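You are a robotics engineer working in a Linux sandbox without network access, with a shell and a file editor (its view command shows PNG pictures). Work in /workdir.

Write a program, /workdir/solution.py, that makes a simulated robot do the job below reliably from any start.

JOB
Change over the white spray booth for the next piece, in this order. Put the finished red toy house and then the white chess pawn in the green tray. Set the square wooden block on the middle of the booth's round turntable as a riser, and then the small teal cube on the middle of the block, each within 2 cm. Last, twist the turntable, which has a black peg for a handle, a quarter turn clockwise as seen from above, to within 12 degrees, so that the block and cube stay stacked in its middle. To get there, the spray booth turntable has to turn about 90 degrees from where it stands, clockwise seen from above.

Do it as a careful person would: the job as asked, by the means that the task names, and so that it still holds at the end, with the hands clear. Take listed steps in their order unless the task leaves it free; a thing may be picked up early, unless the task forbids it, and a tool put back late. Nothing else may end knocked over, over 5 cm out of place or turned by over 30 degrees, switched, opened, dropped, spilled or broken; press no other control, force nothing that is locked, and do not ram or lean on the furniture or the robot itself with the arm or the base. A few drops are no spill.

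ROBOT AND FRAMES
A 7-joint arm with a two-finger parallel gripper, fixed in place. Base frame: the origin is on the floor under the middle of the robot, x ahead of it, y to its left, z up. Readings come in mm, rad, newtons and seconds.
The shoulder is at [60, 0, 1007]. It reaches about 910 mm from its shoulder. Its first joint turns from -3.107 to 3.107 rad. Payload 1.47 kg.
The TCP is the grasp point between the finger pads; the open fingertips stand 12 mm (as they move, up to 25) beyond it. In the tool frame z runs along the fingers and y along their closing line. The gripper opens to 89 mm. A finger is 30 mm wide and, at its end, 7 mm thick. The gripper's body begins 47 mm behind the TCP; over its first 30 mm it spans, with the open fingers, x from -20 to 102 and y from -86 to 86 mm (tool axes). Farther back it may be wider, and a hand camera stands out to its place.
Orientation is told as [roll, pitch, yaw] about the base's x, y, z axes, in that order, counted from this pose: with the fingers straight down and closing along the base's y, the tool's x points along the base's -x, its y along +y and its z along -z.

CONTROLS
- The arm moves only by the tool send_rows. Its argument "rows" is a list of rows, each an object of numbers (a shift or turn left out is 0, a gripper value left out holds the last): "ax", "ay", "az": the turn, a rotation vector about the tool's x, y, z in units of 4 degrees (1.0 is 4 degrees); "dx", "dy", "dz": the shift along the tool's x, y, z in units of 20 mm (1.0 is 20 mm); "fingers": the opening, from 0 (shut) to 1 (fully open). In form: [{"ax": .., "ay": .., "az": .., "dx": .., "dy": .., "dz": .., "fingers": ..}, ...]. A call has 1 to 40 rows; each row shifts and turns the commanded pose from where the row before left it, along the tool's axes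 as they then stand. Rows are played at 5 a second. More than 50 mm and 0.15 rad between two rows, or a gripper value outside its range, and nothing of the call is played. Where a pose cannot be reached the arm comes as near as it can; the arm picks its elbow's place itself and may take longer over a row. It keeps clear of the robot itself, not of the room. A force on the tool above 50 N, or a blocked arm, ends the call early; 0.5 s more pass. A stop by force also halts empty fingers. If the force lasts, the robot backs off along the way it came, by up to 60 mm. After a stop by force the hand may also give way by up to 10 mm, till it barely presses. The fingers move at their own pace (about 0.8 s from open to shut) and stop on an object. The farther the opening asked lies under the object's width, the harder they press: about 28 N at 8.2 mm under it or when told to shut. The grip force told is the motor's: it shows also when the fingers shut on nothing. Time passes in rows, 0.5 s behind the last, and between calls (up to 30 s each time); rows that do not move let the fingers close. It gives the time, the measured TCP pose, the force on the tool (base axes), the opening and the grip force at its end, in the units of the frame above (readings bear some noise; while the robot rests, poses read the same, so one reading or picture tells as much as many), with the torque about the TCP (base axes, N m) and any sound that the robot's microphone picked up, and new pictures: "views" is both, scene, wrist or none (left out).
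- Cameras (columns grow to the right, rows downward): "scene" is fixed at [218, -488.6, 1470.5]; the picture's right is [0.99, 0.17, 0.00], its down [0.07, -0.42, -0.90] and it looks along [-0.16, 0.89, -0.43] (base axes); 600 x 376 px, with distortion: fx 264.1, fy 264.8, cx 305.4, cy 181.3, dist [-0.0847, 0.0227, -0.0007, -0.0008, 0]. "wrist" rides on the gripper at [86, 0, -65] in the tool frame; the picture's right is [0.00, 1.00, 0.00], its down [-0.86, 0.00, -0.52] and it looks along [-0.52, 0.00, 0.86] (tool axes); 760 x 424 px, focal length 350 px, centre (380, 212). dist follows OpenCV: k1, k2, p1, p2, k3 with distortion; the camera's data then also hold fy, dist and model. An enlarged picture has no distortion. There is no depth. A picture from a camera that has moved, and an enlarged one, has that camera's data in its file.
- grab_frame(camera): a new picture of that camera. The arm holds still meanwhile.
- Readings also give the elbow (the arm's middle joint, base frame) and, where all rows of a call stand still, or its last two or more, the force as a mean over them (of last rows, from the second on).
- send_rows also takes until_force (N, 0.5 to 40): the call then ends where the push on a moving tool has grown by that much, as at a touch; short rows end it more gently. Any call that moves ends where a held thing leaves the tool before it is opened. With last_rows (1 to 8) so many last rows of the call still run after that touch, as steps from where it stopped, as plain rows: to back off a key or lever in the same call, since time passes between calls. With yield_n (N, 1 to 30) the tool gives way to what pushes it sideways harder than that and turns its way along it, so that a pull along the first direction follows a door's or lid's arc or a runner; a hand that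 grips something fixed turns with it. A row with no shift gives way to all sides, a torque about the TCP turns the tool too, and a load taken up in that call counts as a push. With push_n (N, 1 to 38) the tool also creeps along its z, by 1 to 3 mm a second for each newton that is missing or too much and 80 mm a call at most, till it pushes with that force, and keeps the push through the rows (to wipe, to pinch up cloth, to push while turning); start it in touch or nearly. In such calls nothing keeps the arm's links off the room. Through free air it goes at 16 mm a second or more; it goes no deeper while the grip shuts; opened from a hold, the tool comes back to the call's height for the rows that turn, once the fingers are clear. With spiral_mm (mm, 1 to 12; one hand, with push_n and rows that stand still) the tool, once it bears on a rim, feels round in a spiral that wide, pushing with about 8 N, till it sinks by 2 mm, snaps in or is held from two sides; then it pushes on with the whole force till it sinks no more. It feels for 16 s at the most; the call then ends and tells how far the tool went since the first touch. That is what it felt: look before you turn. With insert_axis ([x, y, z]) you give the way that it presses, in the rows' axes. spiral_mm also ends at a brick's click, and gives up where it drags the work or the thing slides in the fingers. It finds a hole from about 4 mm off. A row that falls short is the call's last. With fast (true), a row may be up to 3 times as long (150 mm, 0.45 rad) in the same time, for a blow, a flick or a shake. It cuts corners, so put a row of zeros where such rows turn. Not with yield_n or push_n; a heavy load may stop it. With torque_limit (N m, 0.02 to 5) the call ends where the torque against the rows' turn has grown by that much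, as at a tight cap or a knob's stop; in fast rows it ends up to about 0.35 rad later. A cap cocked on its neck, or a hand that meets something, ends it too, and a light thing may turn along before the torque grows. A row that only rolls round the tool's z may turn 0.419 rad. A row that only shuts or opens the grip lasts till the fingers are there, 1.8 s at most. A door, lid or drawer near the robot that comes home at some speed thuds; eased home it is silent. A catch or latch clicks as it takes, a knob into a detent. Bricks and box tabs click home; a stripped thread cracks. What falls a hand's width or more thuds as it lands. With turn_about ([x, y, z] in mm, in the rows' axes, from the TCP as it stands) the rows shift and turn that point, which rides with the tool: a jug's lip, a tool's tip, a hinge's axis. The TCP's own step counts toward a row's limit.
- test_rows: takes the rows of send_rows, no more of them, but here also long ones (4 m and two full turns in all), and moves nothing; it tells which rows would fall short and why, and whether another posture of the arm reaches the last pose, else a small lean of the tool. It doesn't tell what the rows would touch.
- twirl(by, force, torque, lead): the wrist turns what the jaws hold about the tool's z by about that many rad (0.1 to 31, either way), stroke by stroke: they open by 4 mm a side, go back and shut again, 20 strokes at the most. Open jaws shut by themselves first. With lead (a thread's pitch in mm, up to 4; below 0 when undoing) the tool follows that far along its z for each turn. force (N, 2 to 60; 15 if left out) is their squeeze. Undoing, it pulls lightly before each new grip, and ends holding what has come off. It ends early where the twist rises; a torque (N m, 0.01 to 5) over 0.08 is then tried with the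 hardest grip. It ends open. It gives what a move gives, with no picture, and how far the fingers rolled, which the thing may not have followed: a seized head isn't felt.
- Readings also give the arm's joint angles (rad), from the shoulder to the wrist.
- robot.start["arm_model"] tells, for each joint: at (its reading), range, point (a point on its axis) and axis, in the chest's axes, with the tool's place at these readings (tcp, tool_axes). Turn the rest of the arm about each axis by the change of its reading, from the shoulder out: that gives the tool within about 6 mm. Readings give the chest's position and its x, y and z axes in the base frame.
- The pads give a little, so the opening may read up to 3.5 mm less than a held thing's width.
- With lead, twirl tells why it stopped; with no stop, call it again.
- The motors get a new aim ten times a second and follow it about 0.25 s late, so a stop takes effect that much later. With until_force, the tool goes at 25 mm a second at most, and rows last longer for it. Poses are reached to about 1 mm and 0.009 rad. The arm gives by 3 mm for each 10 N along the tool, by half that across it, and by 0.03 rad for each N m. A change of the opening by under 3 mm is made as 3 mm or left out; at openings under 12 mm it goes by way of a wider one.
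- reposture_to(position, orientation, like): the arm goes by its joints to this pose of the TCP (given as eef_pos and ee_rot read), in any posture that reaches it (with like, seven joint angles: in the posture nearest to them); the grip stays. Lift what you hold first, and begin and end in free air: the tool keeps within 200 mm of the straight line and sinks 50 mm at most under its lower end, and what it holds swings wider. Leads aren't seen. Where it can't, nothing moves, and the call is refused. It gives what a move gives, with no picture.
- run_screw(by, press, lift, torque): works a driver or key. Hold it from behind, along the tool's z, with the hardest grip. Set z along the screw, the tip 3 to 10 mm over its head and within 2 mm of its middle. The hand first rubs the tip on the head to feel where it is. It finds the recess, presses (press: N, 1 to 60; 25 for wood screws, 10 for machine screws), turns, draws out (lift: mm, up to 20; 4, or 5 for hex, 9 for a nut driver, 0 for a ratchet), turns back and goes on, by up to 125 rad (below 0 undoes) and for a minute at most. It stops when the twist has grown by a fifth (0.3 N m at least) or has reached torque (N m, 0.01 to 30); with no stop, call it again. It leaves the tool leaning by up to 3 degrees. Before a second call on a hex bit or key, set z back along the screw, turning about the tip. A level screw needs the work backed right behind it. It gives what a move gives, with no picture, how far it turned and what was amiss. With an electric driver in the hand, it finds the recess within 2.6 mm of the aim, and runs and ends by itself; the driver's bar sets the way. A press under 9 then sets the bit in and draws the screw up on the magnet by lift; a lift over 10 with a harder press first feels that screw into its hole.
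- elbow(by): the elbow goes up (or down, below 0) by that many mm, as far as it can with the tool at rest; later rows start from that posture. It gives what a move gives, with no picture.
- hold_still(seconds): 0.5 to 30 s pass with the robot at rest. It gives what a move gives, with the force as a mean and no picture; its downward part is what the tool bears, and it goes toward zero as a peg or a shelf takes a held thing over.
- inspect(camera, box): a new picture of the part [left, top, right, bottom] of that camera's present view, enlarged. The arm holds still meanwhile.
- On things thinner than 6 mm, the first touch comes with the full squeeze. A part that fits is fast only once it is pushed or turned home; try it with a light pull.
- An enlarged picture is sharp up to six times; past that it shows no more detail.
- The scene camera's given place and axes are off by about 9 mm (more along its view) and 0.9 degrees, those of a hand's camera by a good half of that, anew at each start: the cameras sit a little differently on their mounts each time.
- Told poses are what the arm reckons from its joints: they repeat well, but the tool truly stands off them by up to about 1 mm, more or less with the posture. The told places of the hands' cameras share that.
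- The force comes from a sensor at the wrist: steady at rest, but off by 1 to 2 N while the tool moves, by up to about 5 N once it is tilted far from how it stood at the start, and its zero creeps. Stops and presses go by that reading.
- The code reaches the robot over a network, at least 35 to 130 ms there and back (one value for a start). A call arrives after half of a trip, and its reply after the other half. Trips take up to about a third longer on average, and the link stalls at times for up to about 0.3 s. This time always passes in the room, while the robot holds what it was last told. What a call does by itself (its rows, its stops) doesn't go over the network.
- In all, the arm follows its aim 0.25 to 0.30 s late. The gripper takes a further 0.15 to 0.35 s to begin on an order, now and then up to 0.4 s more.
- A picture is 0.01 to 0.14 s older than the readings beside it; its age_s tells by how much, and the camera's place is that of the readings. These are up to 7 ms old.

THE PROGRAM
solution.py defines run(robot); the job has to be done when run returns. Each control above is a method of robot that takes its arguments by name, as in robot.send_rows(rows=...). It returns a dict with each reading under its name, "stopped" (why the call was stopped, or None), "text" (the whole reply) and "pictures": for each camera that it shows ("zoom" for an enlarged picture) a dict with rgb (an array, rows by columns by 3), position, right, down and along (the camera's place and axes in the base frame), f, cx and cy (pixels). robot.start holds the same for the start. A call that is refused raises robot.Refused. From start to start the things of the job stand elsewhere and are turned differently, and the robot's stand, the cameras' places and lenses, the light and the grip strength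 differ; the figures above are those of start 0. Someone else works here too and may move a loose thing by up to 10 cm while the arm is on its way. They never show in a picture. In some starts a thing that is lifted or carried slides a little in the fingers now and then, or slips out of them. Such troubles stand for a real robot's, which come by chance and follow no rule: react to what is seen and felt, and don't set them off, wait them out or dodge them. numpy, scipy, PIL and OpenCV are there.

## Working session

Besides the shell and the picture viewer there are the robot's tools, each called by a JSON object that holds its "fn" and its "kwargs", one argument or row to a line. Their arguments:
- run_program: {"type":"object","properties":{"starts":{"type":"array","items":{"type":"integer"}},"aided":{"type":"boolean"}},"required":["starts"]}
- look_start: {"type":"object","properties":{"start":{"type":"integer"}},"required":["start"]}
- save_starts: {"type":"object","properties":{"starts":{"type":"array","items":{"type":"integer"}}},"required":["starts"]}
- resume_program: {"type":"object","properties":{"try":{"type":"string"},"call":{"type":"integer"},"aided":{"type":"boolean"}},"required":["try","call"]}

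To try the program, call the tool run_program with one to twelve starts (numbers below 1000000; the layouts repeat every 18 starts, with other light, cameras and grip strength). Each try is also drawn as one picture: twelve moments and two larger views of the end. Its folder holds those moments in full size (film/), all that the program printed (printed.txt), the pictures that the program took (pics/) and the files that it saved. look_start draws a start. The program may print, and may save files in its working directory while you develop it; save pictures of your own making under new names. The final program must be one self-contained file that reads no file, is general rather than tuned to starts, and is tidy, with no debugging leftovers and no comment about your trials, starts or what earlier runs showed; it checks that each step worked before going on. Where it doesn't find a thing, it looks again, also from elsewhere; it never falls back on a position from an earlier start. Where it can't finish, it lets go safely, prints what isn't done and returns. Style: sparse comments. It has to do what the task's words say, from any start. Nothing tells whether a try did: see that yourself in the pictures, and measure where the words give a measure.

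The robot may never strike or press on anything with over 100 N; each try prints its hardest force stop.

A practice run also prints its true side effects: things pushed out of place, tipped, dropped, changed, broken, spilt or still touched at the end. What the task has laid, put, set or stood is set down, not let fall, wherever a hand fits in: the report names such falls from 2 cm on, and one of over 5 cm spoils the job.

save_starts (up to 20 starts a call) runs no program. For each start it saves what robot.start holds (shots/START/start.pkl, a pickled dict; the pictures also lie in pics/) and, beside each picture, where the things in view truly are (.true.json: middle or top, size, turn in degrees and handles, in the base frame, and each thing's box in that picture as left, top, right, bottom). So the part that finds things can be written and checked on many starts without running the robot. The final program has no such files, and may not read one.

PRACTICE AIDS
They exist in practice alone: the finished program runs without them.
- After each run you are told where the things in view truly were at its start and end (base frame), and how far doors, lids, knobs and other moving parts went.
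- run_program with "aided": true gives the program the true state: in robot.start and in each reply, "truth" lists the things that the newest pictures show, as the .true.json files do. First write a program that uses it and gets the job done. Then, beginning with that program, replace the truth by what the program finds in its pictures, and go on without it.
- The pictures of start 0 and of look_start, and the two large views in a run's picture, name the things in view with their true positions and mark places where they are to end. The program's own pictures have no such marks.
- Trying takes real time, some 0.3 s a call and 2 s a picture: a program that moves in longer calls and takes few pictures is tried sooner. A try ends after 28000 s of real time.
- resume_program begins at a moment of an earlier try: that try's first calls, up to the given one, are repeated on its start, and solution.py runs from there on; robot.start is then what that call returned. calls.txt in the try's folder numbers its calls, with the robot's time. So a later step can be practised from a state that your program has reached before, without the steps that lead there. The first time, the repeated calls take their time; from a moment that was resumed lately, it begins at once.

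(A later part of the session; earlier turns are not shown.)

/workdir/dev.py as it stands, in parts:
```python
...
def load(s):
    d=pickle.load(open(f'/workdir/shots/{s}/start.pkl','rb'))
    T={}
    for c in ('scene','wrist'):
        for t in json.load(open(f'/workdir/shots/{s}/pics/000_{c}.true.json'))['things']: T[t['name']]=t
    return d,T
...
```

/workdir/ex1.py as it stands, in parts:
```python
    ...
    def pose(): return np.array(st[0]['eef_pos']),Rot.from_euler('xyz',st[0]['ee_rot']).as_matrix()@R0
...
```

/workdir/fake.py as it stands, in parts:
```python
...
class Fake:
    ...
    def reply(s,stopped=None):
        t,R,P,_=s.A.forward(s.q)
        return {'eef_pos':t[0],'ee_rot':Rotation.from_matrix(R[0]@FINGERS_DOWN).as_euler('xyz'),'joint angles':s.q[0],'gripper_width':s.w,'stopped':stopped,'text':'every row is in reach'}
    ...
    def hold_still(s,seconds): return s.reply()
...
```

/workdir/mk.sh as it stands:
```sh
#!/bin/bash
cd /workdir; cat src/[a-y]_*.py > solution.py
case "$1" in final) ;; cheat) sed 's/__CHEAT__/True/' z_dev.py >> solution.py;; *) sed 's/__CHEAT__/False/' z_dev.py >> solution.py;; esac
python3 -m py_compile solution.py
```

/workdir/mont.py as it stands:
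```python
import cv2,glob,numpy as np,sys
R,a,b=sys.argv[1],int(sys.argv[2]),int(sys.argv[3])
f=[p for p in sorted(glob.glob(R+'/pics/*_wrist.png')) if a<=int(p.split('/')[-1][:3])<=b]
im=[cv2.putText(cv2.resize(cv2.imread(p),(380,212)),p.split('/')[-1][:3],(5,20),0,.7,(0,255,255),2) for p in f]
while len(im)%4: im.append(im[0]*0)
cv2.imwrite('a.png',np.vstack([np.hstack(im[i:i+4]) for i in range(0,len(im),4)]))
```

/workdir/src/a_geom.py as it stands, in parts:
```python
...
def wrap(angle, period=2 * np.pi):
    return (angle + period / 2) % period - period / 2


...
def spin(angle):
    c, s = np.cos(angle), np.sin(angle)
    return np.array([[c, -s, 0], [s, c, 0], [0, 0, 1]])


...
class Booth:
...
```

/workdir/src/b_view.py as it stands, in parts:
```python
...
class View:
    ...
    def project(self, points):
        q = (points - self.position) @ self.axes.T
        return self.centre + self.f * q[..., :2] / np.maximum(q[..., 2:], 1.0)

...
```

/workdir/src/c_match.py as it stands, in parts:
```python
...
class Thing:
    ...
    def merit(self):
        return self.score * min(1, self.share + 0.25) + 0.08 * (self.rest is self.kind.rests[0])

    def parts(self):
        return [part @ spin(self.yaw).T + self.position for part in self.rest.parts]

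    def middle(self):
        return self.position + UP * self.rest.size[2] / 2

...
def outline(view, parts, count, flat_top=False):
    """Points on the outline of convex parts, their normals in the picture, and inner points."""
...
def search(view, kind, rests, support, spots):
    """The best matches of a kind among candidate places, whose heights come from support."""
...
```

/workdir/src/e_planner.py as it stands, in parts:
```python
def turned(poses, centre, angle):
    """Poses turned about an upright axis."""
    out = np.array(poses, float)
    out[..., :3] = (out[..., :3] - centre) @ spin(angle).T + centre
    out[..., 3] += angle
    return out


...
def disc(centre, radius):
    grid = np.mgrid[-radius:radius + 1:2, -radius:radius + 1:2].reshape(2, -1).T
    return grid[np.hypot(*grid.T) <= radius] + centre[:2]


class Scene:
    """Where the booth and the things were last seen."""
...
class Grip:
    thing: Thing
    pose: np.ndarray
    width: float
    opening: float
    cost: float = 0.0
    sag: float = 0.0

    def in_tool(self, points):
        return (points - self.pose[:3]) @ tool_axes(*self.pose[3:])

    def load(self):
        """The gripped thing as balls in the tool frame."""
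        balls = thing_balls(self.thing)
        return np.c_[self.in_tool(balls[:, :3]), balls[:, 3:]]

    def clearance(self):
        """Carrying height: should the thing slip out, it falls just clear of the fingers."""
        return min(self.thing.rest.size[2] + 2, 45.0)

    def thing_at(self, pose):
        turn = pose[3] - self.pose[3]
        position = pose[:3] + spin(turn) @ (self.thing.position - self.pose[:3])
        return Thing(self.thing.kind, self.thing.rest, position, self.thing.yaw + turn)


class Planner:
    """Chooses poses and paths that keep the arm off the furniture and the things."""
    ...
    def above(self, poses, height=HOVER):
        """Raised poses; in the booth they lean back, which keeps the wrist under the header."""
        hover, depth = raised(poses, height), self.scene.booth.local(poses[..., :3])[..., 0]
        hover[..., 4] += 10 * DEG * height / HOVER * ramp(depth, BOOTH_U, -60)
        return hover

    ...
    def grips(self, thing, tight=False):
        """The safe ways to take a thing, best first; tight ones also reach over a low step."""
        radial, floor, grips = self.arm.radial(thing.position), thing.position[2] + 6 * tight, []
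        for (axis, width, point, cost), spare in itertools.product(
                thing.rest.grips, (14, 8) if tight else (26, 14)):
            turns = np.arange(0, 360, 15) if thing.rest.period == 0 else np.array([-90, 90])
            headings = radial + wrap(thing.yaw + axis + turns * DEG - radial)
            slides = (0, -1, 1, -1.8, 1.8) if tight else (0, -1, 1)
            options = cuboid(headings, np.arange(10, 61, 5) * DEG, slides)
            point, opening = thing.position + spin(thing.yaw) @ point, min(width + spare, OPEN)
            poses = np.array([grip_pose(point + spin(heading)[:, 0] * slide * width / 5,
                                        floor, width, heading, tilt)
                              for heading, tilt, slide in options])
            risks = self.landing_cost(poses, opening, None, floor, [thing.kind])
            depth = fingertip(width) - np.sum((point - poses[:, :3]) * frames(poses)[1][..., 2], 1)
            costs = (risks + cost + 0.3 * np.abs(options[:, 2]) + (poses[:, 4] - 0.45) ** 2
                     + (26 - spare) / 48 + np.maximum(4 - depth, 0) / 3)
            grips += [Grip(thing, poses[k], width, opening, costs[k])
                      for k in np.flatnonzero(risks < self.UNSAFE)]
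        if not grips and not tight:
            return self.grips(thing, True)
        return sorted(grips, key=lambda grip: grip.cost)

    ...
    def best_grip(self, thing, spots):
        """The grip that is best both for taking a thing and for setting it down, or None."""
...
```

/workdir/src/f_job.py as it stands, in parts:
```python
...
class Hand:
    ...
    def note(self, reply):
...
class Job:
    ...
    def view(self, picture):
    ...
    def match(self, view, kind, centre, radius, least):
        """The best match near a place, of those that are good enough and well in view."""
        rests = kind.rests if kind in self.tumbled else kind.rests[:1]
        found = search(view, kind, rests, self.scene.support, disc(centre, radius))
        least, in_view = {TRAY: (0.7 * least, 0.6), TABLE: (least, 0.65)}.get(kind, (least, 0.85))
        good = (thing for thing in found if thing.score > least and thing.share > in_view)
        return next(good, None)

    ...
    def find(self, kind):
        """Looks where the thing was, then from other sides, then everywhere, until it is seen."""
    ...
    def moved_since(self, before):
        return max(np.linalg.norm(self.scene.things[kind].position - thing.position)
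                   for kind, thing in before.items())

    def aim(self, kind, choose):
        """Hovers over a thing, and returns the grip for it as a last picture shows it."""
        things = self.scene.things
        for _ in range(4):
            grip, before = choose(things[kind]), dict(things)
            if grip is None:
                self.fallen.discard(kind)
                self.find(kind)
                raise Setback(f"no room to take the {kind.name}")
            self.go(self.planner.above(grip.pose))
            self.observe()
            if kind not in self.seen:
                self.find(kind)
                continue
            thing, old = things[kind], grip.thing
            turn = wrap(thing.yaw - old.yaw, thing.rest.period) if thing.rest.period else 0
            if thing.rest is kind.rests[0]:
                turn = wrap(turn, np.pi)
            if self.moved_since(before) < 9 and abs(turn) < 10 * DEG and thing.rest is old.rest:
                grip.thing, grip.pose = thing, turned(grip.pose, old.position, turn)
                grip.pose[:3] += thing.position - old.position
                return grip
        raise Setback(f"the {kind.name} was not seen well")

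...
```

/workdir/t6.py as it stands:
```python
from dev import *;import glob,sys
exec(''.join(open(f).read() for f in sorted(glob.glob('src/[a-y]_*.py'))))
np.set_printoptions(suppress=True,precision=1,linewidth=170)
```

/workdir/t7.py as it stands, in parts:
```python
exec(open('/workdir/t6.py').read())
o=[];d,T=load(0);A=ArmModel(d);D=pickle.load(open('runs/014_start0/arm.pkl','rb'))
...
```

```bash
cd /workdir && cat > grab.py <<'EOF'
import pickle
def run(robot):
    r=dict(robot.hold_still(seconds=0.5)); r.update(robot.grab_frame(camera='wrist'))
    pickle.dump(r,open('reply.pkl','wb')); print(r['eef_pos'],r['ee_rot'])
EOF
cp grab.py solution.py
```

```text
(no output)
```

{"fn": "resume_program", "kwargs": {
  "try": "065_start420",
  "call": 44
}}

```text
start 420: the program ran to its end; ended at 83 s after 2 calls; force stops 0; side effects: none; picture: runs/068_start420/film.png
truly, at the start (base frame, mm): toy house middle [604.0, 164.0, 952.0], turned -112.0 degrees; green tray middle [444.0, 489.0, 917.0], turned 58.0 degrees; chess pawn middle [402.0, -191.0, 925.0], turned -16.0 degrees; wooden block middle [393.0, 233.0, 915.0], turned -88.0 degrees; spray booth turntable top top [660.0, 100.0, 930.0], turned -90.0 degrees; test cube middle [403.0, 157.0, 912.0], turned 12.0 degrees; spray booth turntable middle [660.0, 99.0, 923.0], turned to -0.0 degrees (shut 0.0, open 360.0); primer sprayer trigger middle [500.0, -287.0, 1066.0], turned to -0.0 degrees (shut 0.0, open 20.0); primer sprayer middle [500.0, -317.0, 1006.0], turned -90.0 degrees
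truly, at the end (base frame, mm): toy house middle [479.0, 192.0, 920.0], turned -58.0 degrees; green tray middle [444.0, 489.0, 917.0], turned 58.0 degrees; chess pawn middle [402.0, -191.0, 925.0], turned -16.0 degrees; wooden block middle [393.0, 233.0, 915.0], turned -88.0 degrees; test cube middle [403.0, 157.0, 912.0], turned 12.0 degrees; spray booth turntable middle [660.0, 99.0, 923.0], turned to 0.0 degrees (shut 0.0, open 360.0); primed drawer middle [537.0, 249.0, 719.0], slid to 0.0 (shut 0.0, open 380.0)
truly, parts that move: spray booth turntable turns from 0 (shut) to 360 (open) degrees: -0 at the start, -0 to -0 on the way, 0 at the end; primer sprayer trigger turns from 0 (shut) to 20 (open) degrees: -0 at the start, -0 to -0 on the way, -0 at the end; primed drawer slides from 0 (shut) to 380 (open) mm: 0 at the start, 0 to 0 on the way, 0 at the end
[476.6, 199.7, 994.1] [-0.003, 0.435, 2.163]
```

{"fn": "resume_program", "kwargs": {
  "try": "065_start420",
  "call": 47
}}

```text
start 420: the program ran to its end; ended at 90 s after 2 calls; force stops 0; side effects: none; picture: runs/069_start420/film.png
truly, at the start (base frame, mm): toy house middle [604.0, 164.0, 952.0], turned -112.0 degrees; green tray middle [444.0, 489.0, 917.0], turned 58.0 degrees; chess pawn middle [402.0, -191.0, 925.0], turned -16.0 degrees; wooden block middle [393.0, 233.0, 915.0], turned -88.0 degrees; spray booth turntable top top [660.0, 100.0, 930.0], turned -90.0 degrees; test cube middle [403.0, 157.0, 912.0], turned 12.0 degrees; spray booth turntable middle [660.0, 99.0, 923.0], turned to -0.0 degrees (shut 0.0, open 360.0); primer sprayer trigger middle [500.0, -287.0, 1066.0], turned to -0.0 degrees (shut 0.0, open 20.0); primer sprayer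 middle [500.0, -317.0, 1006.0], turned -90.0 degrees
truly, at the end (base frame, mm): toy house middle [479.0, 192.0, 920.0], turned -58.0 degrees; green tray middle [444.0, 489.0, 917.0], turned 58.0 degrees; chess pawn middle [402.0, -191.0, 925.0], turned -16.0 degrees; wooden block middle [393.0, 233.0, 915.0], turned -88.0 degrees; spray booth turntable top top [660.0, 100.0, 930.0], turned -90.0 degrees; test cube middle [403.0, 157.0, 912.0], turned 12.0 degrees; spray booth turntable middle [660.0, 99.0, 923.0], turned to 0.0 degrees (shut 0.0, open 360.0); primed drawer middle [537.0, 249.0, 719.0], slid to 0.0 (shut 0.0, open 380.0)
truly, parts that move: spray booth turntable turns from 0 (shut) to 360 (open) degrees: -0 at the start, -0 to -0 on the way, 0 at the end; primer sprayer trigger turns from 0 (shut) to 20 (open) degrees: -0 at the start, -0 to -0 on the way, -0 at the end; primed drawer slides from 0 (shut) to 380 (open) mm: 0 at the start, 0 to 0 on the way, 0 at the end
[476.4, 187.9, 993.8] [-0.003, 0.433, -2.56]
```

{"fn": "resume_program", "kwargs": {
  "try": "065_start420",
  "call": 50
}}

```text
start 420: the program ran to its end; ended at 96 s after 2 calls; force stops 0; side effects: none; picture: runs/070_start420/film.png
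truly, at the start (base frame, mm): toy house middle [604.0, 164.0, 952.0], turned -112.0 degrees; green tray middle [444.0, 489.0, 917.0], turned 58.0 degrees; chess pawn middle [402.0, -191.0, 925.0], turned -16.0 degrees; wooden block middle [393.0, 233.0, 915.0], turned -88.0 degrees; spray booth turntable top top [660.0, 100.0, 930.0], turned -90.0 degrees; test cube middle [403.0, 157.0, 912.0], turned 12.0 degrees; spray booth turntable middle [660.0, 99.0, 923.0], turned to -0.0 degrees (shut 0.0, open 360.0); primer sprayer trigger middle [500.0, -287.0, 1066.0], turned to -0.0 degrees (shut 0.0, open 20.0); primer sprayer middle [500.0, -317.0, 1006.0], turned -90.0 degrees
truly, at the end (base frame, mm): toy house middle [479.0, 192.0, 920.0], turned -58.0 degrees; green tray middle [444.0, 489.0, 917.0], turned 58.0 degrees; chess pawn middle [402.0, -191.0, 925.0], turned -16.0 degrees; wooden block middle [393.0, 233.0, 915.0], turned -88.0 degrees; test cube middle [403.0, 157.0, 912.0], turned 12.0 degrees; spray booth turntable middle [660.0, 99.0, 923.0], turned to 0.0 degrees (shut 0.0, open 360.0); primed drawer middle [537.0, 249.0, 719.0], slid to 0.0 (shut 0.0, open 380.0)
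truly, parts that move: spray booth turntable turns from 0 (shut) to 360 (open) degrees: -0 at the start, -0 to -0 on the way, 0 at the end; primer sprayer trigger turns from 0 (shut) to 20 (open) degrees: -0 at the start, -0 to -0 on the way, -0 at the end; primed drawer slides from 0 (shut) to 380 (open) mm: 0 at the start, 0 to 0 on the way, 0 at the end
[480.3, 193.6, 994.6] [0.002, 0.349, 2.171]
```

{"fn": "resume_program", "kwargs": {
  "try": "065_start420",
  "call": 53
}}

```text
start 420: the program ran to its end; ended at 103 s after 2 calls; force stops 0; side effects: none; picture: runs/071_start420/film.png
truly, at the start (base frame, mm): toy house middle [604.0, 164.0, 952.0], turned -112.0 degrees; green tray middle [444.0, 489.0, 917.0], turned 58.0 degrees; chess pawn middle [402.0, -191.0, 925.0], turned -16.0 degrees; wooden block middle [393.0, 233.0, 915.0], turned -88.0 degrees; spray booth turntable top top [660.0, 100.0, 930.0], turned -90.0 degrees; test cube middle [403.0, 157.0, 912.0], turned 12.0 degrees; spray booth turntable middle [660.0, 99.0, 923.0], turned to -0.0 degrees (shut 0.0, open 360.0); primer sprayer trigger middle [500.0, -287.0, 1066.0], turned to -0.0 degrees (shut 0.0, open 20.0); primer sprayer middle [500.0, -317.0, 1006.0], turned -90.0 degrees
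truly, at the end (base frame, mm): toy house middle [479.0, 192.0, 920.0], turned -58.0 degrees; green tray middle [444.0, 489.0, 917.0], turned 58.0 degrees; chess pawn middle [402.0, -191.0, 925.0], turned -16.0 degrees; wooden block middle [393.0, 233.0, 915.0], turned -88.0 degrees; spray booth turntable top top [660.0, 100.0, 930.0], turned -90.0 degrees; test cube middle [403.0, 157.0, 912.0], turned 12.0 degrees; spray booth turntable middle [660.0, 99.0, 923.0], turned to 0.0 degrees (shut 0.0, open 360.0); primed drawer middle [537.0, 249.0, 719.0], slid to 0.0 (shut 0.0, open 380.0)
truly, parts that move: spray booth turntable turns from 0 (shut) to 360 (open) degrees: -0 at the start, -0 to -0 on the way, 0 at the end; primer sprayer trigger turns from 0 (shut) to 20 (open) degrees: -0 at the start, -0 to -0 on the way, -0 at the end; primed drawer slides from 0 (shut) to 380 (open) mm: 0 at the start, 0 to 0 on the way, 0 at the end
[477.1, 188.0, 993.8] [0.0, 0.438, -2.559]
```

```bash
cd /workdir && cp final_v5.py solution.py; ls -d runs/*_start420; ls runs/*_start420/reply.pkl
```

```text
runs/065_start420
runs/067_start420
runs/068_start420
runs/069_start420
runs/070_start420
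runs/071_start420
runs/068_start420/reply.pkl
runs/069_start420/reply.pkl
runs/070_start420/reply.pkl
runs/071_start420/reply.pkl
```

```bash
cd /workdir && export OMP_NUM_THREADS=1 OPENBLAS_NUM_THREADS=1 && cat > t40.py <<'EOF'
exec(open('/workdir/t6.py').read())
import pickle
S=pickle.load(open('shots/420/start.pkl','rb'))
class Rb: start=S
ims=[]
for n in (68,69,70,71):
    r=pickle.load(open(f'runs/0{n}_start420/reply.pkl','rb'))
    j=Job(Rb);j.view(S['pictures']['wrist']);j.hand.note(r)
    j.scene=sc=Scene(Booth(660.6,100.9,0.0026));v=j.view(r['pictures']['wrist'])
    print(n,'shift',j.shift,round(j.shift_confidence,2),'heading',np.degrees(j.hand.pose[3:]))
    for k,rest in enumerate(HOUSE.rests):
        f=search(v,HOUSE,[rest],sc.support,disc(np.array([479.,192]),130))
        print('   alone',k,[(round(t.score,2),round(t.share,2),t.position.round().tolist(),round(np.degrees(t.yaw)%360)) for t in f[:2]])
    f=search(v,HOUSE,HOUSE.rests,sc.support,disc(np.array([479.,192]),130))
    print('   all',[(HOUSE.rests.index(t.rest),round(t.score,2),round(t.merit(),2),round(np.degrees(t.yaw)%360)) for t in f])
    im=np.ascontiguousarray(r['pictures']['wrist']['rgb'][...,::-1]);im=cv2.resize(im,None,fx=2,fy=2)
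    for p in outline(v,f[0].parts(),120)[0]: cv2.circle(im,tuple((v.project(p)*2+.5).round().astype(int).tolist()),1,(255,255,0),-1)
    x,y=(v.project(f[0].middle())*2).astype(int);y=min(y,848-170);ims.append(im[y-170:y+170,x-170:x+170])
cv2.imwrite('a.png',np.hstack(ims))
EOF
python3 t40.py
```

```text
68 shift [-1.8 -0.9  8.1] 0.88 heading [-56.   24.9]
   alone 0 [(0.96, 1.0, [481.0, 191.0, 900.0], 304), (0.96, 1.0, [481.0, 191.0, 900.0], 304)]
   alone 1 [(0.98, 1.0, [481.0, 192.0, 900.0], 123), (0.98, 1.0, [481.0, 192.0, 900.0], 123)]
   alone 2 [(0.87, 1.0, [480.0, 192.0, 900.0], 303), (0.87, 1.0, [480.0, 192.0, 900.0], 303)]
   alone 3 [(0.33, 1.0, [478.0, 186.0, 900.0], 304), (0.31, 1.0, [483.0, 189.0, 900.0], 331)]
   alone 4 [(0.57, 1.0, [481.0, 191.0, 900.0], 305), (0.52, 1.0, [481.0, 193.0, 900.0], 300)]
   all [(0, 0.96, 1.04, 304), (0, 0.96, 1.04, 304), (1, 0.98, 0.98, 123), (1, 0.98, 0.98, 123), (2, 0.87, 0.87, 303), (2, 0.87, 0.87, 303), (4, 0.57, 0.57, 305), (4, 0.52, 0.52, 300)]
69 shift [-1.8 -0.9  8.1] 0.88 heading [33.4 24.8]
   alone 0 [(0.57, 1.0, [482.0, 191.0, 900.0], 302), (0.46, 1.0, [482.0, 192.0, 900.0], 292)]
   alone 1 [(0.9, 1.0, [481.0, 194.0, 900.0], 125), (0.9, 1.0, [481.0, 194.0, 900.0], 125)]
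   alone 2 [(0.91, 1.0, [481.0, 194.0, 900.0], 304), (0.88, 1.0, [481.0, 194.0, 900.0], 305)]
   alone 3 [(0.53, 1.0, [482.0, 194.0, 900.0], 213), (0.52, 1.0, [482.0, 194.0, 900.0], 213)]
   alone 4 [(0.63, 1.0, [483.0, 189.0, 900.0], 123), (0.53, 1.0, [482.0, 189.0, 900.0], 116)]
   all [(2, 0.91, 0.91, 304), (1, 0.9, 0.9, 125), (1, 0.9, 0.9, 125), (2, 0.88, 0.88, 305), (0, 0.57, 0.65, 302), (4, 0.63, 0.63, 123), (4, 0.53, 0.53, 116), (3, 0.53, 0.53, 213)]
70 shift [-1.8 -0.9  8.1] 0.88 heading [-55.7  20. ]
   alone 0 [(0.93, 1.0, [481.0, 191.0, 900.0], 303), (0.92, 1.0, [481.0, 191.0, 900.0], 303)]
   alone 1 [(0.94, 1.0, [481.0, 192.0, 900.0], 123), (0.94, 1.0, [481.0, 192.0, 900.0], 123)]
   alone 2 [(0.77, 1.0, [480.0, 193.0, 900.0], 304), (0.76, 1.0, [480.0, 193.0, 900.0], 304)]
   alone 3 [(0.3, 1.0, [483.0, 189.0, 900.0], 330), (0.21, 1.0, [480.0, 193.0, 900.0], 220)]
   alone 4 [(0.63, 1.0, [482.0, 191.0, 900.0], 301), (0.46, 1.0, [480.0, 192.0, 900.0], 304)]
   all [(0, 0.93, 1.01, 303), (0, 0.92, 1.0, 303), (1, 0.94, 0.94, 123), (1, 0.94, 0.94, 123), (2, 0.77, 0.77, 304), (2, 0.76, 0.76, 304), (4, 0.63, 0.63, 301), (4, 0.46, 0.46, 304)]
71 shift [-1.8 -0.9  8.1] 0.88 heading [33.4 25.1]
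   alone 0 [(0.57, 1.0, [483.0, 191.0, 900.0], 303), (0.46, 1.0, [482.0, 191.0, 900.0], 295)]
   alone 1 [(0.95, 1.0, [481.0, 194.0, 900.0], 124), (0.92, 1.0, [481.0, 194.0, 900.0], 124)]
   alone 2 [(0.92, 1.0, [481.0, 194.0, 900.0], 304), (0.91, 1.0, [481.0, 194.0, 900.0], 304)]
   alone 3 [(0.52, 1.0, [482.0, 194.0, 900.0], 213), (0.46, 1.0, [479.0, 192.0, 900.0], 214)]
   alone 4 [(0.58, 1.0, [482.0, 189.0, 900.0], 116), (0.54, 1.0, [482.0, 189.0, 900.0], 117)]
   all [(1, 0.95, 0.95, 124), (2, 0.92, 0.92, 304), (1, 0.92, 0.92, 124), (2, 0.91, 0.91, 304), (0, 0.57, 0.65, 303), (4, 0.58, 0.58, 116), (4, 0.54, 0.54, 117), (3, 0.46, 0.46, 214)]
```

View /workdir/a.png

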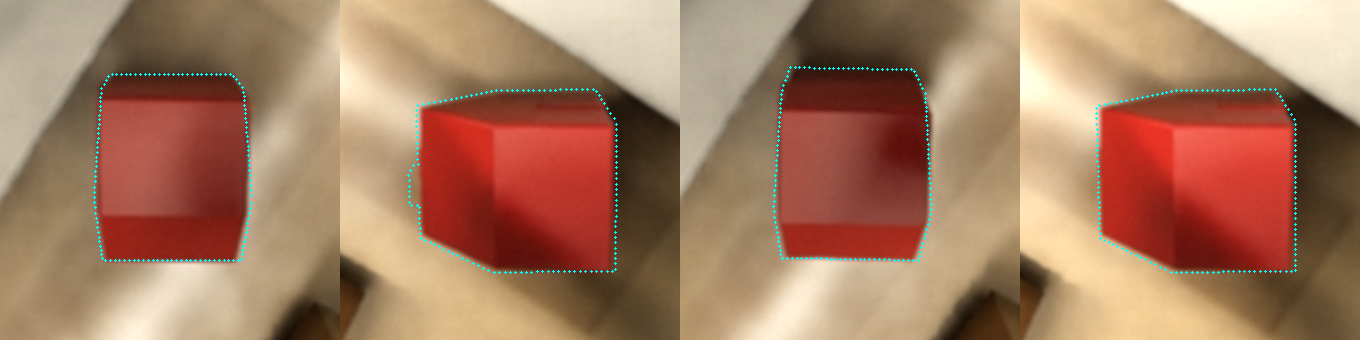

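```bash
cd /workdir && export OMP_NUM_THREADS=1 OPENBLAS_NUM_THREADS=1 && grep -n "Grip(" src/*.py *.py | grep -v "^final\|^solution" ; python3 - <<'EOF'
import glob
def sub(old,new):
    hits=[f for f in glob.glob('src/*.py') if old in open(f).read()]
    assert len(hits)==1 and open(hits[0]).read().count(old)==1,(old,hits)
    s=open(hits[0]).read();open(hits[0],'w').write(s.replace(old,new))
sub('''    thing: Thing
    pose: np.ndarray
    width: float
''','''    thing: Thing
    point: np.ndarray
    pose: np.ndarray
    width: float
''')
sub('Grip(thing, poses[k], width, opening, costs[k])','Grip(thing, point, poses[k], width, opening, costs[k])')
sub('''    def in_tool(self, points):
''','''    def refit(self, thing):
        """Follows a new sighting of the thing, in whatever attitude, if the grip still suits it."""
        for axis, width, point, _ in thing.rest.grips:
            point = thing.position + spin(thing.yaw) @ point
            turn = wrap(thing.yaw + axis + 90 * DEG - self.pose[3], np.pi) * (thing.rest.period > 0)
            miss = np.linalg.norm(point - self.point)
            if width == self.width and abs(turn) < 10 * DEG and miss < 9:
                self.pose = turned(self.pose, self.thing.position, turn)
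                self.pose[:3] += thing.position - self.thing.position
                self.thing, self.point = thing, point
                return True
        return False

    def in_tool(self, points):
''')
sub('''                self.find(kind)
                continue
            thing, old = things[kind], grip.thing
            turn = wrap(thing.yaw - old.yaw, thing.rest.period) if thing.rest.period else 0
            if thing.rest is kind.rests[0]:
                turn = wrap(turn, np.pi)
            if self.moved_since(before) < 9 and abs(turn) < 10 * DEG and thing.rest is old.rest:
                grip.thing, grip.pose = thing, turned(grip.pose, old.position, turn)
                grip.pose[:3] += thing.position - old.position
                return grip
        raise Setback''','''                self.find(kind)
            elif self.moved_since(before) < 9 and grip.refit(things[kind]):
                return grip
        self.planner.shunned.append(self.planner.above(grip.pose))
        raise Setback''')
EOF
awk 'length>100' src/*.py; cat > t41.py <<'EOF'
exec(open('/workdir/t6.py').read())
import pickle,copy
S=pickle.load(open('shots/420/start.pkl','rb'))
class Rb: start=S
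j=Job(Rb);j.view(S['pictures']['wrist']);j.scene=sc=Scene(Booth(660.6,100.9,0.0026));sc.doubt=0.;pl=Planner(j.hand.arm,sc);j.tumbled.add(HOUSE)
T={}
for n in (68,69,70,71):
    r=pickle.load(open(f'runs/0{n}_start420/reply.pkl','rb'));j.hand.note(r)
    T[n]=j.match(j.view(r['pictures']['wrist']),HOUSE,np.array([479.,192]),130,.7)
spots=np.array([[424.,455,903,0]])
for a in T:
    g=pl.best_grip(T[a],spots)
    print(a,'rest',HOUSE.rests.index(T[a].rest),'w',g.width,'h',round(np.degrees(g.pose[3])),{b:copy.copy(g).refit(T[b]) for b in T})
rng=np.random.default_rng(1);bad=0;n=0
for kind in (HOUSE,PAWN,BLOCK,CUBE,PEG):
    for rest in kind.rests:
        for _ in range(4):
            old=Thing(kind,rest,np.array([430.,100,900]),rng.uniform(-3,3));gs=pl.grips(old)
            for g in gs[::max(1,len(gs)//8)]:
                d=rng.uniform(-8,8)*DEG;new=Thing(kind,rest,old.position+[*rng.uniform(-3,3,2),0],old.yaw+d+rest.period*rng.integers(-2,3))
                want=turned(g.pose,old.position,d*(rest.period>0));want[:3]+=new.position-old.position
                h=copy.copy(g);n+=1;bad+=not(h.refit(new) and np.allclose(h.pose,want))
                far=Thing(kind,rest,old.position+[12,0,0],old.yaw);bad+=copy.copy(g).refit(far)
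                if rest.period: bad+=copy.copy(g).refit(Thing(kind,rest,old.position,old.yaw+20*DEG))
print('cases',n,'wrong',bad)
EOF
python3 t41.py
```

```text
src/e_planner.py:175:            grips += [Grip(thing, poses[k], width, opening, costs[k])
mkrep2.py:18:    grip=Grip(cube,hand.pose,25,51)
68 rest 0 w 40 h 34 {68: True, 69: False, 70: True, 71: False}
69 rest 2 w 32 h -56 {68: True, 69: True, 70: True, 71: True}
70 rest 0 w 40 h 33 {68: True, 69: False, 70: True, 71: False}
71 rest 1 w 32 h -56 {68: True, 69: True, 70: True, 71: True}
cases 388 wrong 0
```

```bash
cd /workdir && ./mk.sh final && cp solution.py final_v6.py && rm -rf src_v8 && cp -r src src_v8 && wc -l solution.py && (python3 -m pyflakes solution.py 2>/dev/null; true)
```

```text
1531 solution.py
```

{"fn": "run_program", "kwargs": {
  "starts": [424,425,426,427,428,429]
}}

```text
start 424: the program ran to its end; ended at 311 s after 149 calls; force stops 0; side effects: none; picture: runs/072_start424/film.png
truly, at the start (base frame, mm): toy house middle [590.0, 284.0, 952.0], turned -171.0 degrees; green tray middle [342.0, 527.0, 917.0], turned 63.0 degrees; chess pawn middle [443.0, 257.0, 925.0], turned 179.0 degrees; wooden block middle [327.0, 257.0, 915.0], turned -79.0 degrees; spray booth turntable top top [644.0, 290.0, 930.0], turned -45.0 degrees; test cube middle [378.0, 165.0, 912.0], turned 128.0 degrees; spray booth turntable middle [644.0, 289.0, 923.0], turned to 0.0 degrees (shut 0.0, open 360.0); spray booth fan switch middle [674.0, 9.0, 1327.0], turned to -0.0 degrees (shut 0.0, open 50.0); primer sprayer trigger middle [749.0, -42.0, 1066.0], turned to -0.0 degrees (shut 0.0, open 20.0)
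truly, at the end (base frame, mm): toy house middle [355.0, 561.0, 926.0], turned -175.0 degrees; green tray middle [342.0, 527.0, 917.0], turned 63.0 degrees; chess pawn middle [328.0, 507.0, 929.0], turned 110.0 degrees; wooden block middle [644.0, 292.0, 945.0], turned -125.0 degrees; spray booth turntable top top [644.0, 290.0, 930.0], turned -137.0 degrees; test cube middle [644.0, 292.0, 972.0], turned 145.0 degrees; spray booth turntable middle [643.0, 289.0, 923.0], turned to -91.8 degrees (shut 0.0, open 360.0); primed drawer middle [451.0, 309.0, 719.0], slid to 0.0 (shut 0.0, open 380.0); hand brush middle [71.0, 778.0, 939.0], turned 50.0 degrees
truly, parts that move: spray booth turntable turns from 0 (shut) to 360 (open) degrees: 0 at the start, -91.8 to 0.3 on the way, -91.8 at the end; spray booth fan switch turns from 0 (shut) to 50 (open) degrees: -0 at the start, -0 to -0 on the way, -0 at the end; primer sprayer trigger turns from 0 (shut) to 20 (open) degrees: -0 at the start, -0 to -0 on the way, -0 at the end; primed drawer slides from 0 (shut) to 380 (open) mm: 0 at the start, 0 to 0 on the way, 0 at the end

start 425: the program ran to its end; ended at 272 s after 135 calls; force stops 0; side effects: none; picture: runs/072_start425/film.png
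truly, at the start (base frame, mm): toy house middle [451.0, 590.0, 952.0], turned 49.0 degrees; green tray middle [5.0, 726.0, 917.0], turned -152.0 degrees; chess pawn middle [291.0, 430.0, 925.0], turned -153.0 degrees; wooden block middle [121.0, 524.0, 915.0], turned -51.0 degrees; spray booth turntable top top [431.0, 573.0, 930.0], turned -45.0 degrees; test cube middle [176.0, 473.0, 912.0], turned 51.0 degrees; spray booth turntable middle [432.0, 572.0, 923.0], turned to 0.0 degrees (shut 0.0, open 360.0); spray booth fan switch middle [462.0, 292.0, 1327.0], turned to -0.0 degrees (shut 0.0, open 50.0); primer sprayer trigger middle [586.0, 192.0, 1066.0], turned to -0.0 degrees (shut 0.0, open 20.0)
truly, at the end (base frame, mm): toy house middle [-12.0, 715.0, 926.0], turned 80.0 degrees; green tray middle [5.0, 726.0, 917.0], turned -152.0 degrees; chess pawn middle [42.0, 745.0, 929.0], turned 161.0 degrees; wooden block middle [430.0, 572.0, 945.0], turned -141.0 degrees; spray booth turntable top top [431.0, 573.0, 930.0], turned -135.0 degrees; test cube middle [430.0, 572.0, 972.0], turned -93.0 degrees; spray booth turntable middle [430.0, 572.0, 923.0], turned to -89.7 degrees (shut 0.0, open 360.0); primed drawer middle [239.0, 591.0, 719.0], slid to 0.0 (shut 0.0, open 380.0)
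truly, parts that move: spray booth turntable turns from 0 (shut) to 360 (open) degrees: 0 at the start, -89.7 to 0 on the way, -89.7 at the end; spray booth fan switch turns from 0 (shut) to 50 (open) degrees: -0 at the start, -0 to -0 on the way, -0 at the end; primer sprayer trigger turns from 0 (shut) to 20 (open) degrees: -0 at the start, -0 to -0 on the way, -0 at the end; primed drawer slides from 0 (shut) to 380 (open) mm: 0 at the start, 0 to 0 on the way, 0 at the end; moulds drawer slides from 0 (shut) to 380 (open) mm: 0 at the start, 0 to 0 on the way, 0 at the end

start 426: the program ran to its end; ended at 282 s after 133 calls; force stops 0; side effects: none; picture: runs/072_start426/film.png
truly, at the start (base frame, mm): toy house middle [760.0, 122.0, 952.0], turned -161.0 degrees; green tray middle [511.0, 534.0, 917.0], turned -66.0 degrees; chess pawn middle [461.0, -72.0, 925.0], turned 63.0 degrees; wooden block middle [431.0, 303.0, 915.0], turned 31.0 degrees; spray booth turntable top top [710.0, 150.0, 930.0], turned -90.0 degrees; test cube middle [460.0, 204.0, 912.0], turned 141.0 degrees; spray booth turntable middle [710.0, 149.0, 923.0], turned to -0.0 degrees (shut 0.0, open 360.0)
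truly, at the end (base frame, mm): toy house middle [494.0, 568.0, 926.0], turned -141.0 degrees; green tray middle [511.0, 534.0, 917.0], turned -66.0 degrees; chess pawn middle [498.0, 507.0, 929.0], turned 63.0 degrees; wooden block middle [709.0, 151.0, 945.0], turned -136.0 degrees; spray booth turntable top top [710.0, 150.0, 930.0], turned -179.0 degrees; test cube middle [709.0, 149.0, 972.0], turned 44.0 degrees; spray booth turntable middle [709.0, 150.0, 923.0], turned to -89.0 degrees (shut 0.0, open 360.0); primed drawer middle [587.0, 299.0, 719.0], slid to 0.0 (shut 0.0, open 380.0)
truly, parts that move: spray booth turntable turns from 0 (shut) to 360 (open) degrees: -0 at the start, -89 to 0.1 on the way, -89 at the end; primer sprayer trigger turns from 0 (shut) to 20 (open) degrees: -0 at the start, -0 to -0 on the way, -0 at the end; primed drawer slides from 0 (shut) to 380 (open) mm: 0 at the start, 0 to 0 on the way, 0 at the end; moulds drawer slides from 0 (shut) to 380 (open) mm: 0 at the start, 0 to 0 on the way, 0 at the end

start 427: the program ran to its end; ended at 369 s after 171 calls; force stops 0; side effects: none; picture: runs/072_start427/film.png
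truly, at the start (base frame, mm): toy house middle [608.0, 205.0, 952.0], turned 180.0 degrees; green tray middle [473.0, 534.0, 917.0], turned -92.0 degrees; chess pawn middle [460.0, -81.0, 925.0], turned 63.0 degrees; wooden block middle [401.0, 361.0, 915.0], turned -116.0 degrees; spray booth turntable top top [660.0, 150.0, 930.0], turned -90.0 degrees; test cube middle [414.0, 233.0, 912.0], turned 39.0 degrees; spray booth turntable middle [660.0, 149.0, 923.0], turned to 0.0 degrees (shut 0.0, open 360.0); primer sprayer trigger middle [500.0, -237.0, 1066.0], turned to -0.0 degrees (shut 0.0, open 20.0)
truly, at the end (base frame, mm): toy house middle [474.0, 573.0, 926.0], turned -150.0 degrees; green tray middle [473.0, 534.0, 917.0], turned -92.0 degrees; chess pawn middle [472.0, 494.0, 929.0], turned 123.0 degrees; wooden block middle [658.0, 151.0, 945.0], turned 134.0 degrees; spray booth turntable top top [660.0, 150.0, 930.0], turned 179.0 degrees; test cube middle [657.0, 151.0, 972.0], turned 44.0 degrees; spray booth turntable middle [659.0, 150.0, 923.0], turned to -91.1 degrees (shut 0.0, open 360.0); primed drawer middle [537.0, 299.0, 719.0], slid to 0.0 (shut 0.0, open 380.0)
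truly, parts that move: spray booth turntable turns from 0 (shut) to 360 (open) degrees: 0 at the start, -91.1 to 0 on the way, -91.1 at the end; primer sprayer trigger turns from 0 (shut) to 20 (open) degrees: -0 at the start, -0 to -0 on the way, -0 at the end; primed drawer slides from 0 (shut) to 380 (open) mm: 0 at the start, 0 to 0 on the way, 0 at the end; moulds drawer slides from 0 (shut) to 380 (open) mm: 0 at the start, 0 to 0 on the way, 0 at the end

start 428: the program ran to its end; ended at 263 s after 130 calls; force stops 0; side effects: none; picture: runs/072_start428/film.png
truly, at the start (base frame, mm): toy house middle [455.0, 452.0, 952.0], turned 3.0 degrees; green tray middle [101.0, 518.0, 917.0], turned 50.0 degrees; chess pawn middle [383.0, 237.0, 925.0], turned -128.0 degrees; wooden block middle [173.0, 411.0, 915.0], turned -128.0 degrees; spray booth turntable top top [502.0, 431.0, 930.0], turned -45.0 degrees; test cube middle [223.0, 358.0, 912.0], turned 17.0 degrees; spray booth turntable middle [503.0, 430.0, 923.0], turned to -0.0 degrees (shut 0.0, open 360.0)
truly, at the end (base frame, mm): toy house middle [67.0, 522.0, 926.0], turned -32.0 degrees; green tray middle [100.0, 518.0, 917.0], turned 50.0 degrees; chess pawn middle [115.0, 532.0, 929.0], turned -114.0 degrees; wooden block middle [501.0, 431.0, 945.0], turned 74.0 degrees; spray booth turntable top top [502.0, 431.0, 930.0], turned -135.0 degrees; test cube middle [501.0, 430.0, 972.0], turned -106.0 degrees; spray booth turntable middle [501.0, 430.0, 923.0], turned to -90.3 degrees (shut 0.0, open 360.0); primed drawer middle [309.0, 450.0, 719.0], slid to 0.0 (shut 0.0, open 380.0)
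truly, parts that move: spray booth turntable turns from 0 (shut) to 360 (open) degrees: -0 at the start, -90.3 to -0 on the way, -90.3 at the end; primed drawer slides from 0 (shut) to 380 (open) mm: 0 at the start, 0 to 0 on the way, 0 at the end; spray booth fan switch turns from 0 (shut) to 50 (open) degrees: -0 at the start, -0 to -0 on the way, -0 at the end; primer sprayer trigger turns from 0 (shut) to 20 (open) degrees: -0 at the start, -0 to -0 on the way, -0 at the end; moulds drawer slides from 0 (shut) to 380 (open) mm: 0 at the start, 0 to 0 on the way, 0 at the end

start 429: the program ran to its end; ended at 305 s after 153 calls; force stops 0; side effects: none; picture: runs/072_start429/film.png
truly, at the start (base frame, mm): toy house middle [539.0, 242.0, 952.0], turned 49.0 degrees; green tray middle [243.0, 508.0, 917.0], turned 50.0 degrees; chess pawn middle [530.0, 90.0, 925.0], turned 102.0 degrees; wooden block middle [264.0, 258.0, 915.0], turned -70.0 degrees; spray booth turntable top top [573.0, 290.0, 930.0], turned -45.0 degrees; test cube middle [285.0, 169.0, 912.0], turned 57.0 degrees; spray booth turntable middle [574.0, 289.0, 923.0], turned to 0.0 degrees (shut 0.0, open 360.0); spray booth fan switch middle [603.0, 9.0, 1327.0], turned to -0.0 degrees (shut 0.0, open 50.0)
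truly, at the end (base frame, mm): toy house middle [267.0, 536.0, 926.0], turned 4.0 degrees; green tray middle [243.0, 508.0, 917.0], turned 50.0 degrees; chess pawn middle [216.0, 474.0, 929.0], turned 133.0 degrees; wooden block middle [571.0, 288.0, 945.0], turned 147.0 degrees; spray booth turntable top top [573.0, 290.0, 930.0], turned -137.0 degrees; test cube middle [571.0, 288.0, 972.0], turned 57.0 degrees; spray booth turntable middle [572.0, 289.0, 923.0], turned to -91.7 degrees (shut 0.0, open 360.0); primed drawer middle [380.0, 309.0, 719.0], slid to 0.0 (shut 0.0, open 380.0); hand brush middle [0.0, 778.0, 939.0], turned 50.0 degrees
truly, parts that move: spray booth turntable turns from 0 (shut) to 360 (open) degrees: 0 at the start, -91.7 to 0.1 on the way, -91.7 at the end; spray booth fan switch turns from 0 (shut) to 50 (open) degrees: -0 at the start, -0 to -0 on the way, -0 at the end; primer sprayer trigger turns from 0 (shut) to 20 (open) degrees: -0 at the start, -0 to -0 on the way, -0 at the end; primed drawer slides from 0 (shut) to 380 (open) mm: 0 at the start, 0 to 0 on the way, 0 at the end; moulds drawer slides from 0 (shut) to 380 (open) mm: 0 at the start, 0 to 0 on the way, 0 at the end
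```

```bash
cd /workdir && cat > seq.sh <<'EOF'
for r in "$@"; do echo -n "${r: -3} "; awk '{c=$4; printf "%s", (c=="send_rows")?"s":(c=="reposture_to")?"r":(c=="grab_frame")?"|":(c=="hold_still")?"":"?"}' $r/calls.txt; echo " $(cat $r/printed.txt)"; done
EOF
bash seq.sh runs/072_*; python3 mont.py runs/072_start427 20 175
```

```text
424 rrr|rrr|rrr|rrr|rrr|sssssrsss|sssss|rrr|sssssrsrsrsrss|sssss|rrr|sssrssssrsssss|rrr|ssssssssss|srsssss|r|sssssss|rrr|sssssss|rrr| 
425 rrr|r|r|rrr|rrr|rrr|r|sssssssr|sssss|rrr|ssssssss|sssss|rrr|sssssssss|rrr|sssss|ssssss|r|sssssss|rrr|sssssss|rrr| 
426 rrr|r|r|r|r|rrr|sssssssrss|sssss|rrr|ssssrssrssrs|sssss|rrr|ssssssssss|r|sssss|ssssss|r|sssssss|rrr|sssssss|rrr| 
427 r|r|r|rrr|r|rrr|rrr|r|r|r|ssssssr|sssss|rrr|ssssssr|r|ssssss|r|r|sssssrss|sssss|r|sssssssss|rrr|ssssssrssss|ssssss|r|sssssss|rrr|sssssss|rrr| 
428 rrr|rrr|rrr|rrr|sssssrsrsrsrs|sssss|rrr|ssssrsrss|sssss|rrr|sssssssss|r|sssss|ssssss|r|sssssss|rrr|sssssss|rrr| 
429 rrr|rrr|rrr|rrr|r|rrr|sssssrsrsrsrsrss|sssss|rrr|ssssrsrsrss|sssss|rrr|sssssssss|rrr|ssssrssrssrss|ssssss|r|sssssss|rrr|sssssss|rrr| 
```

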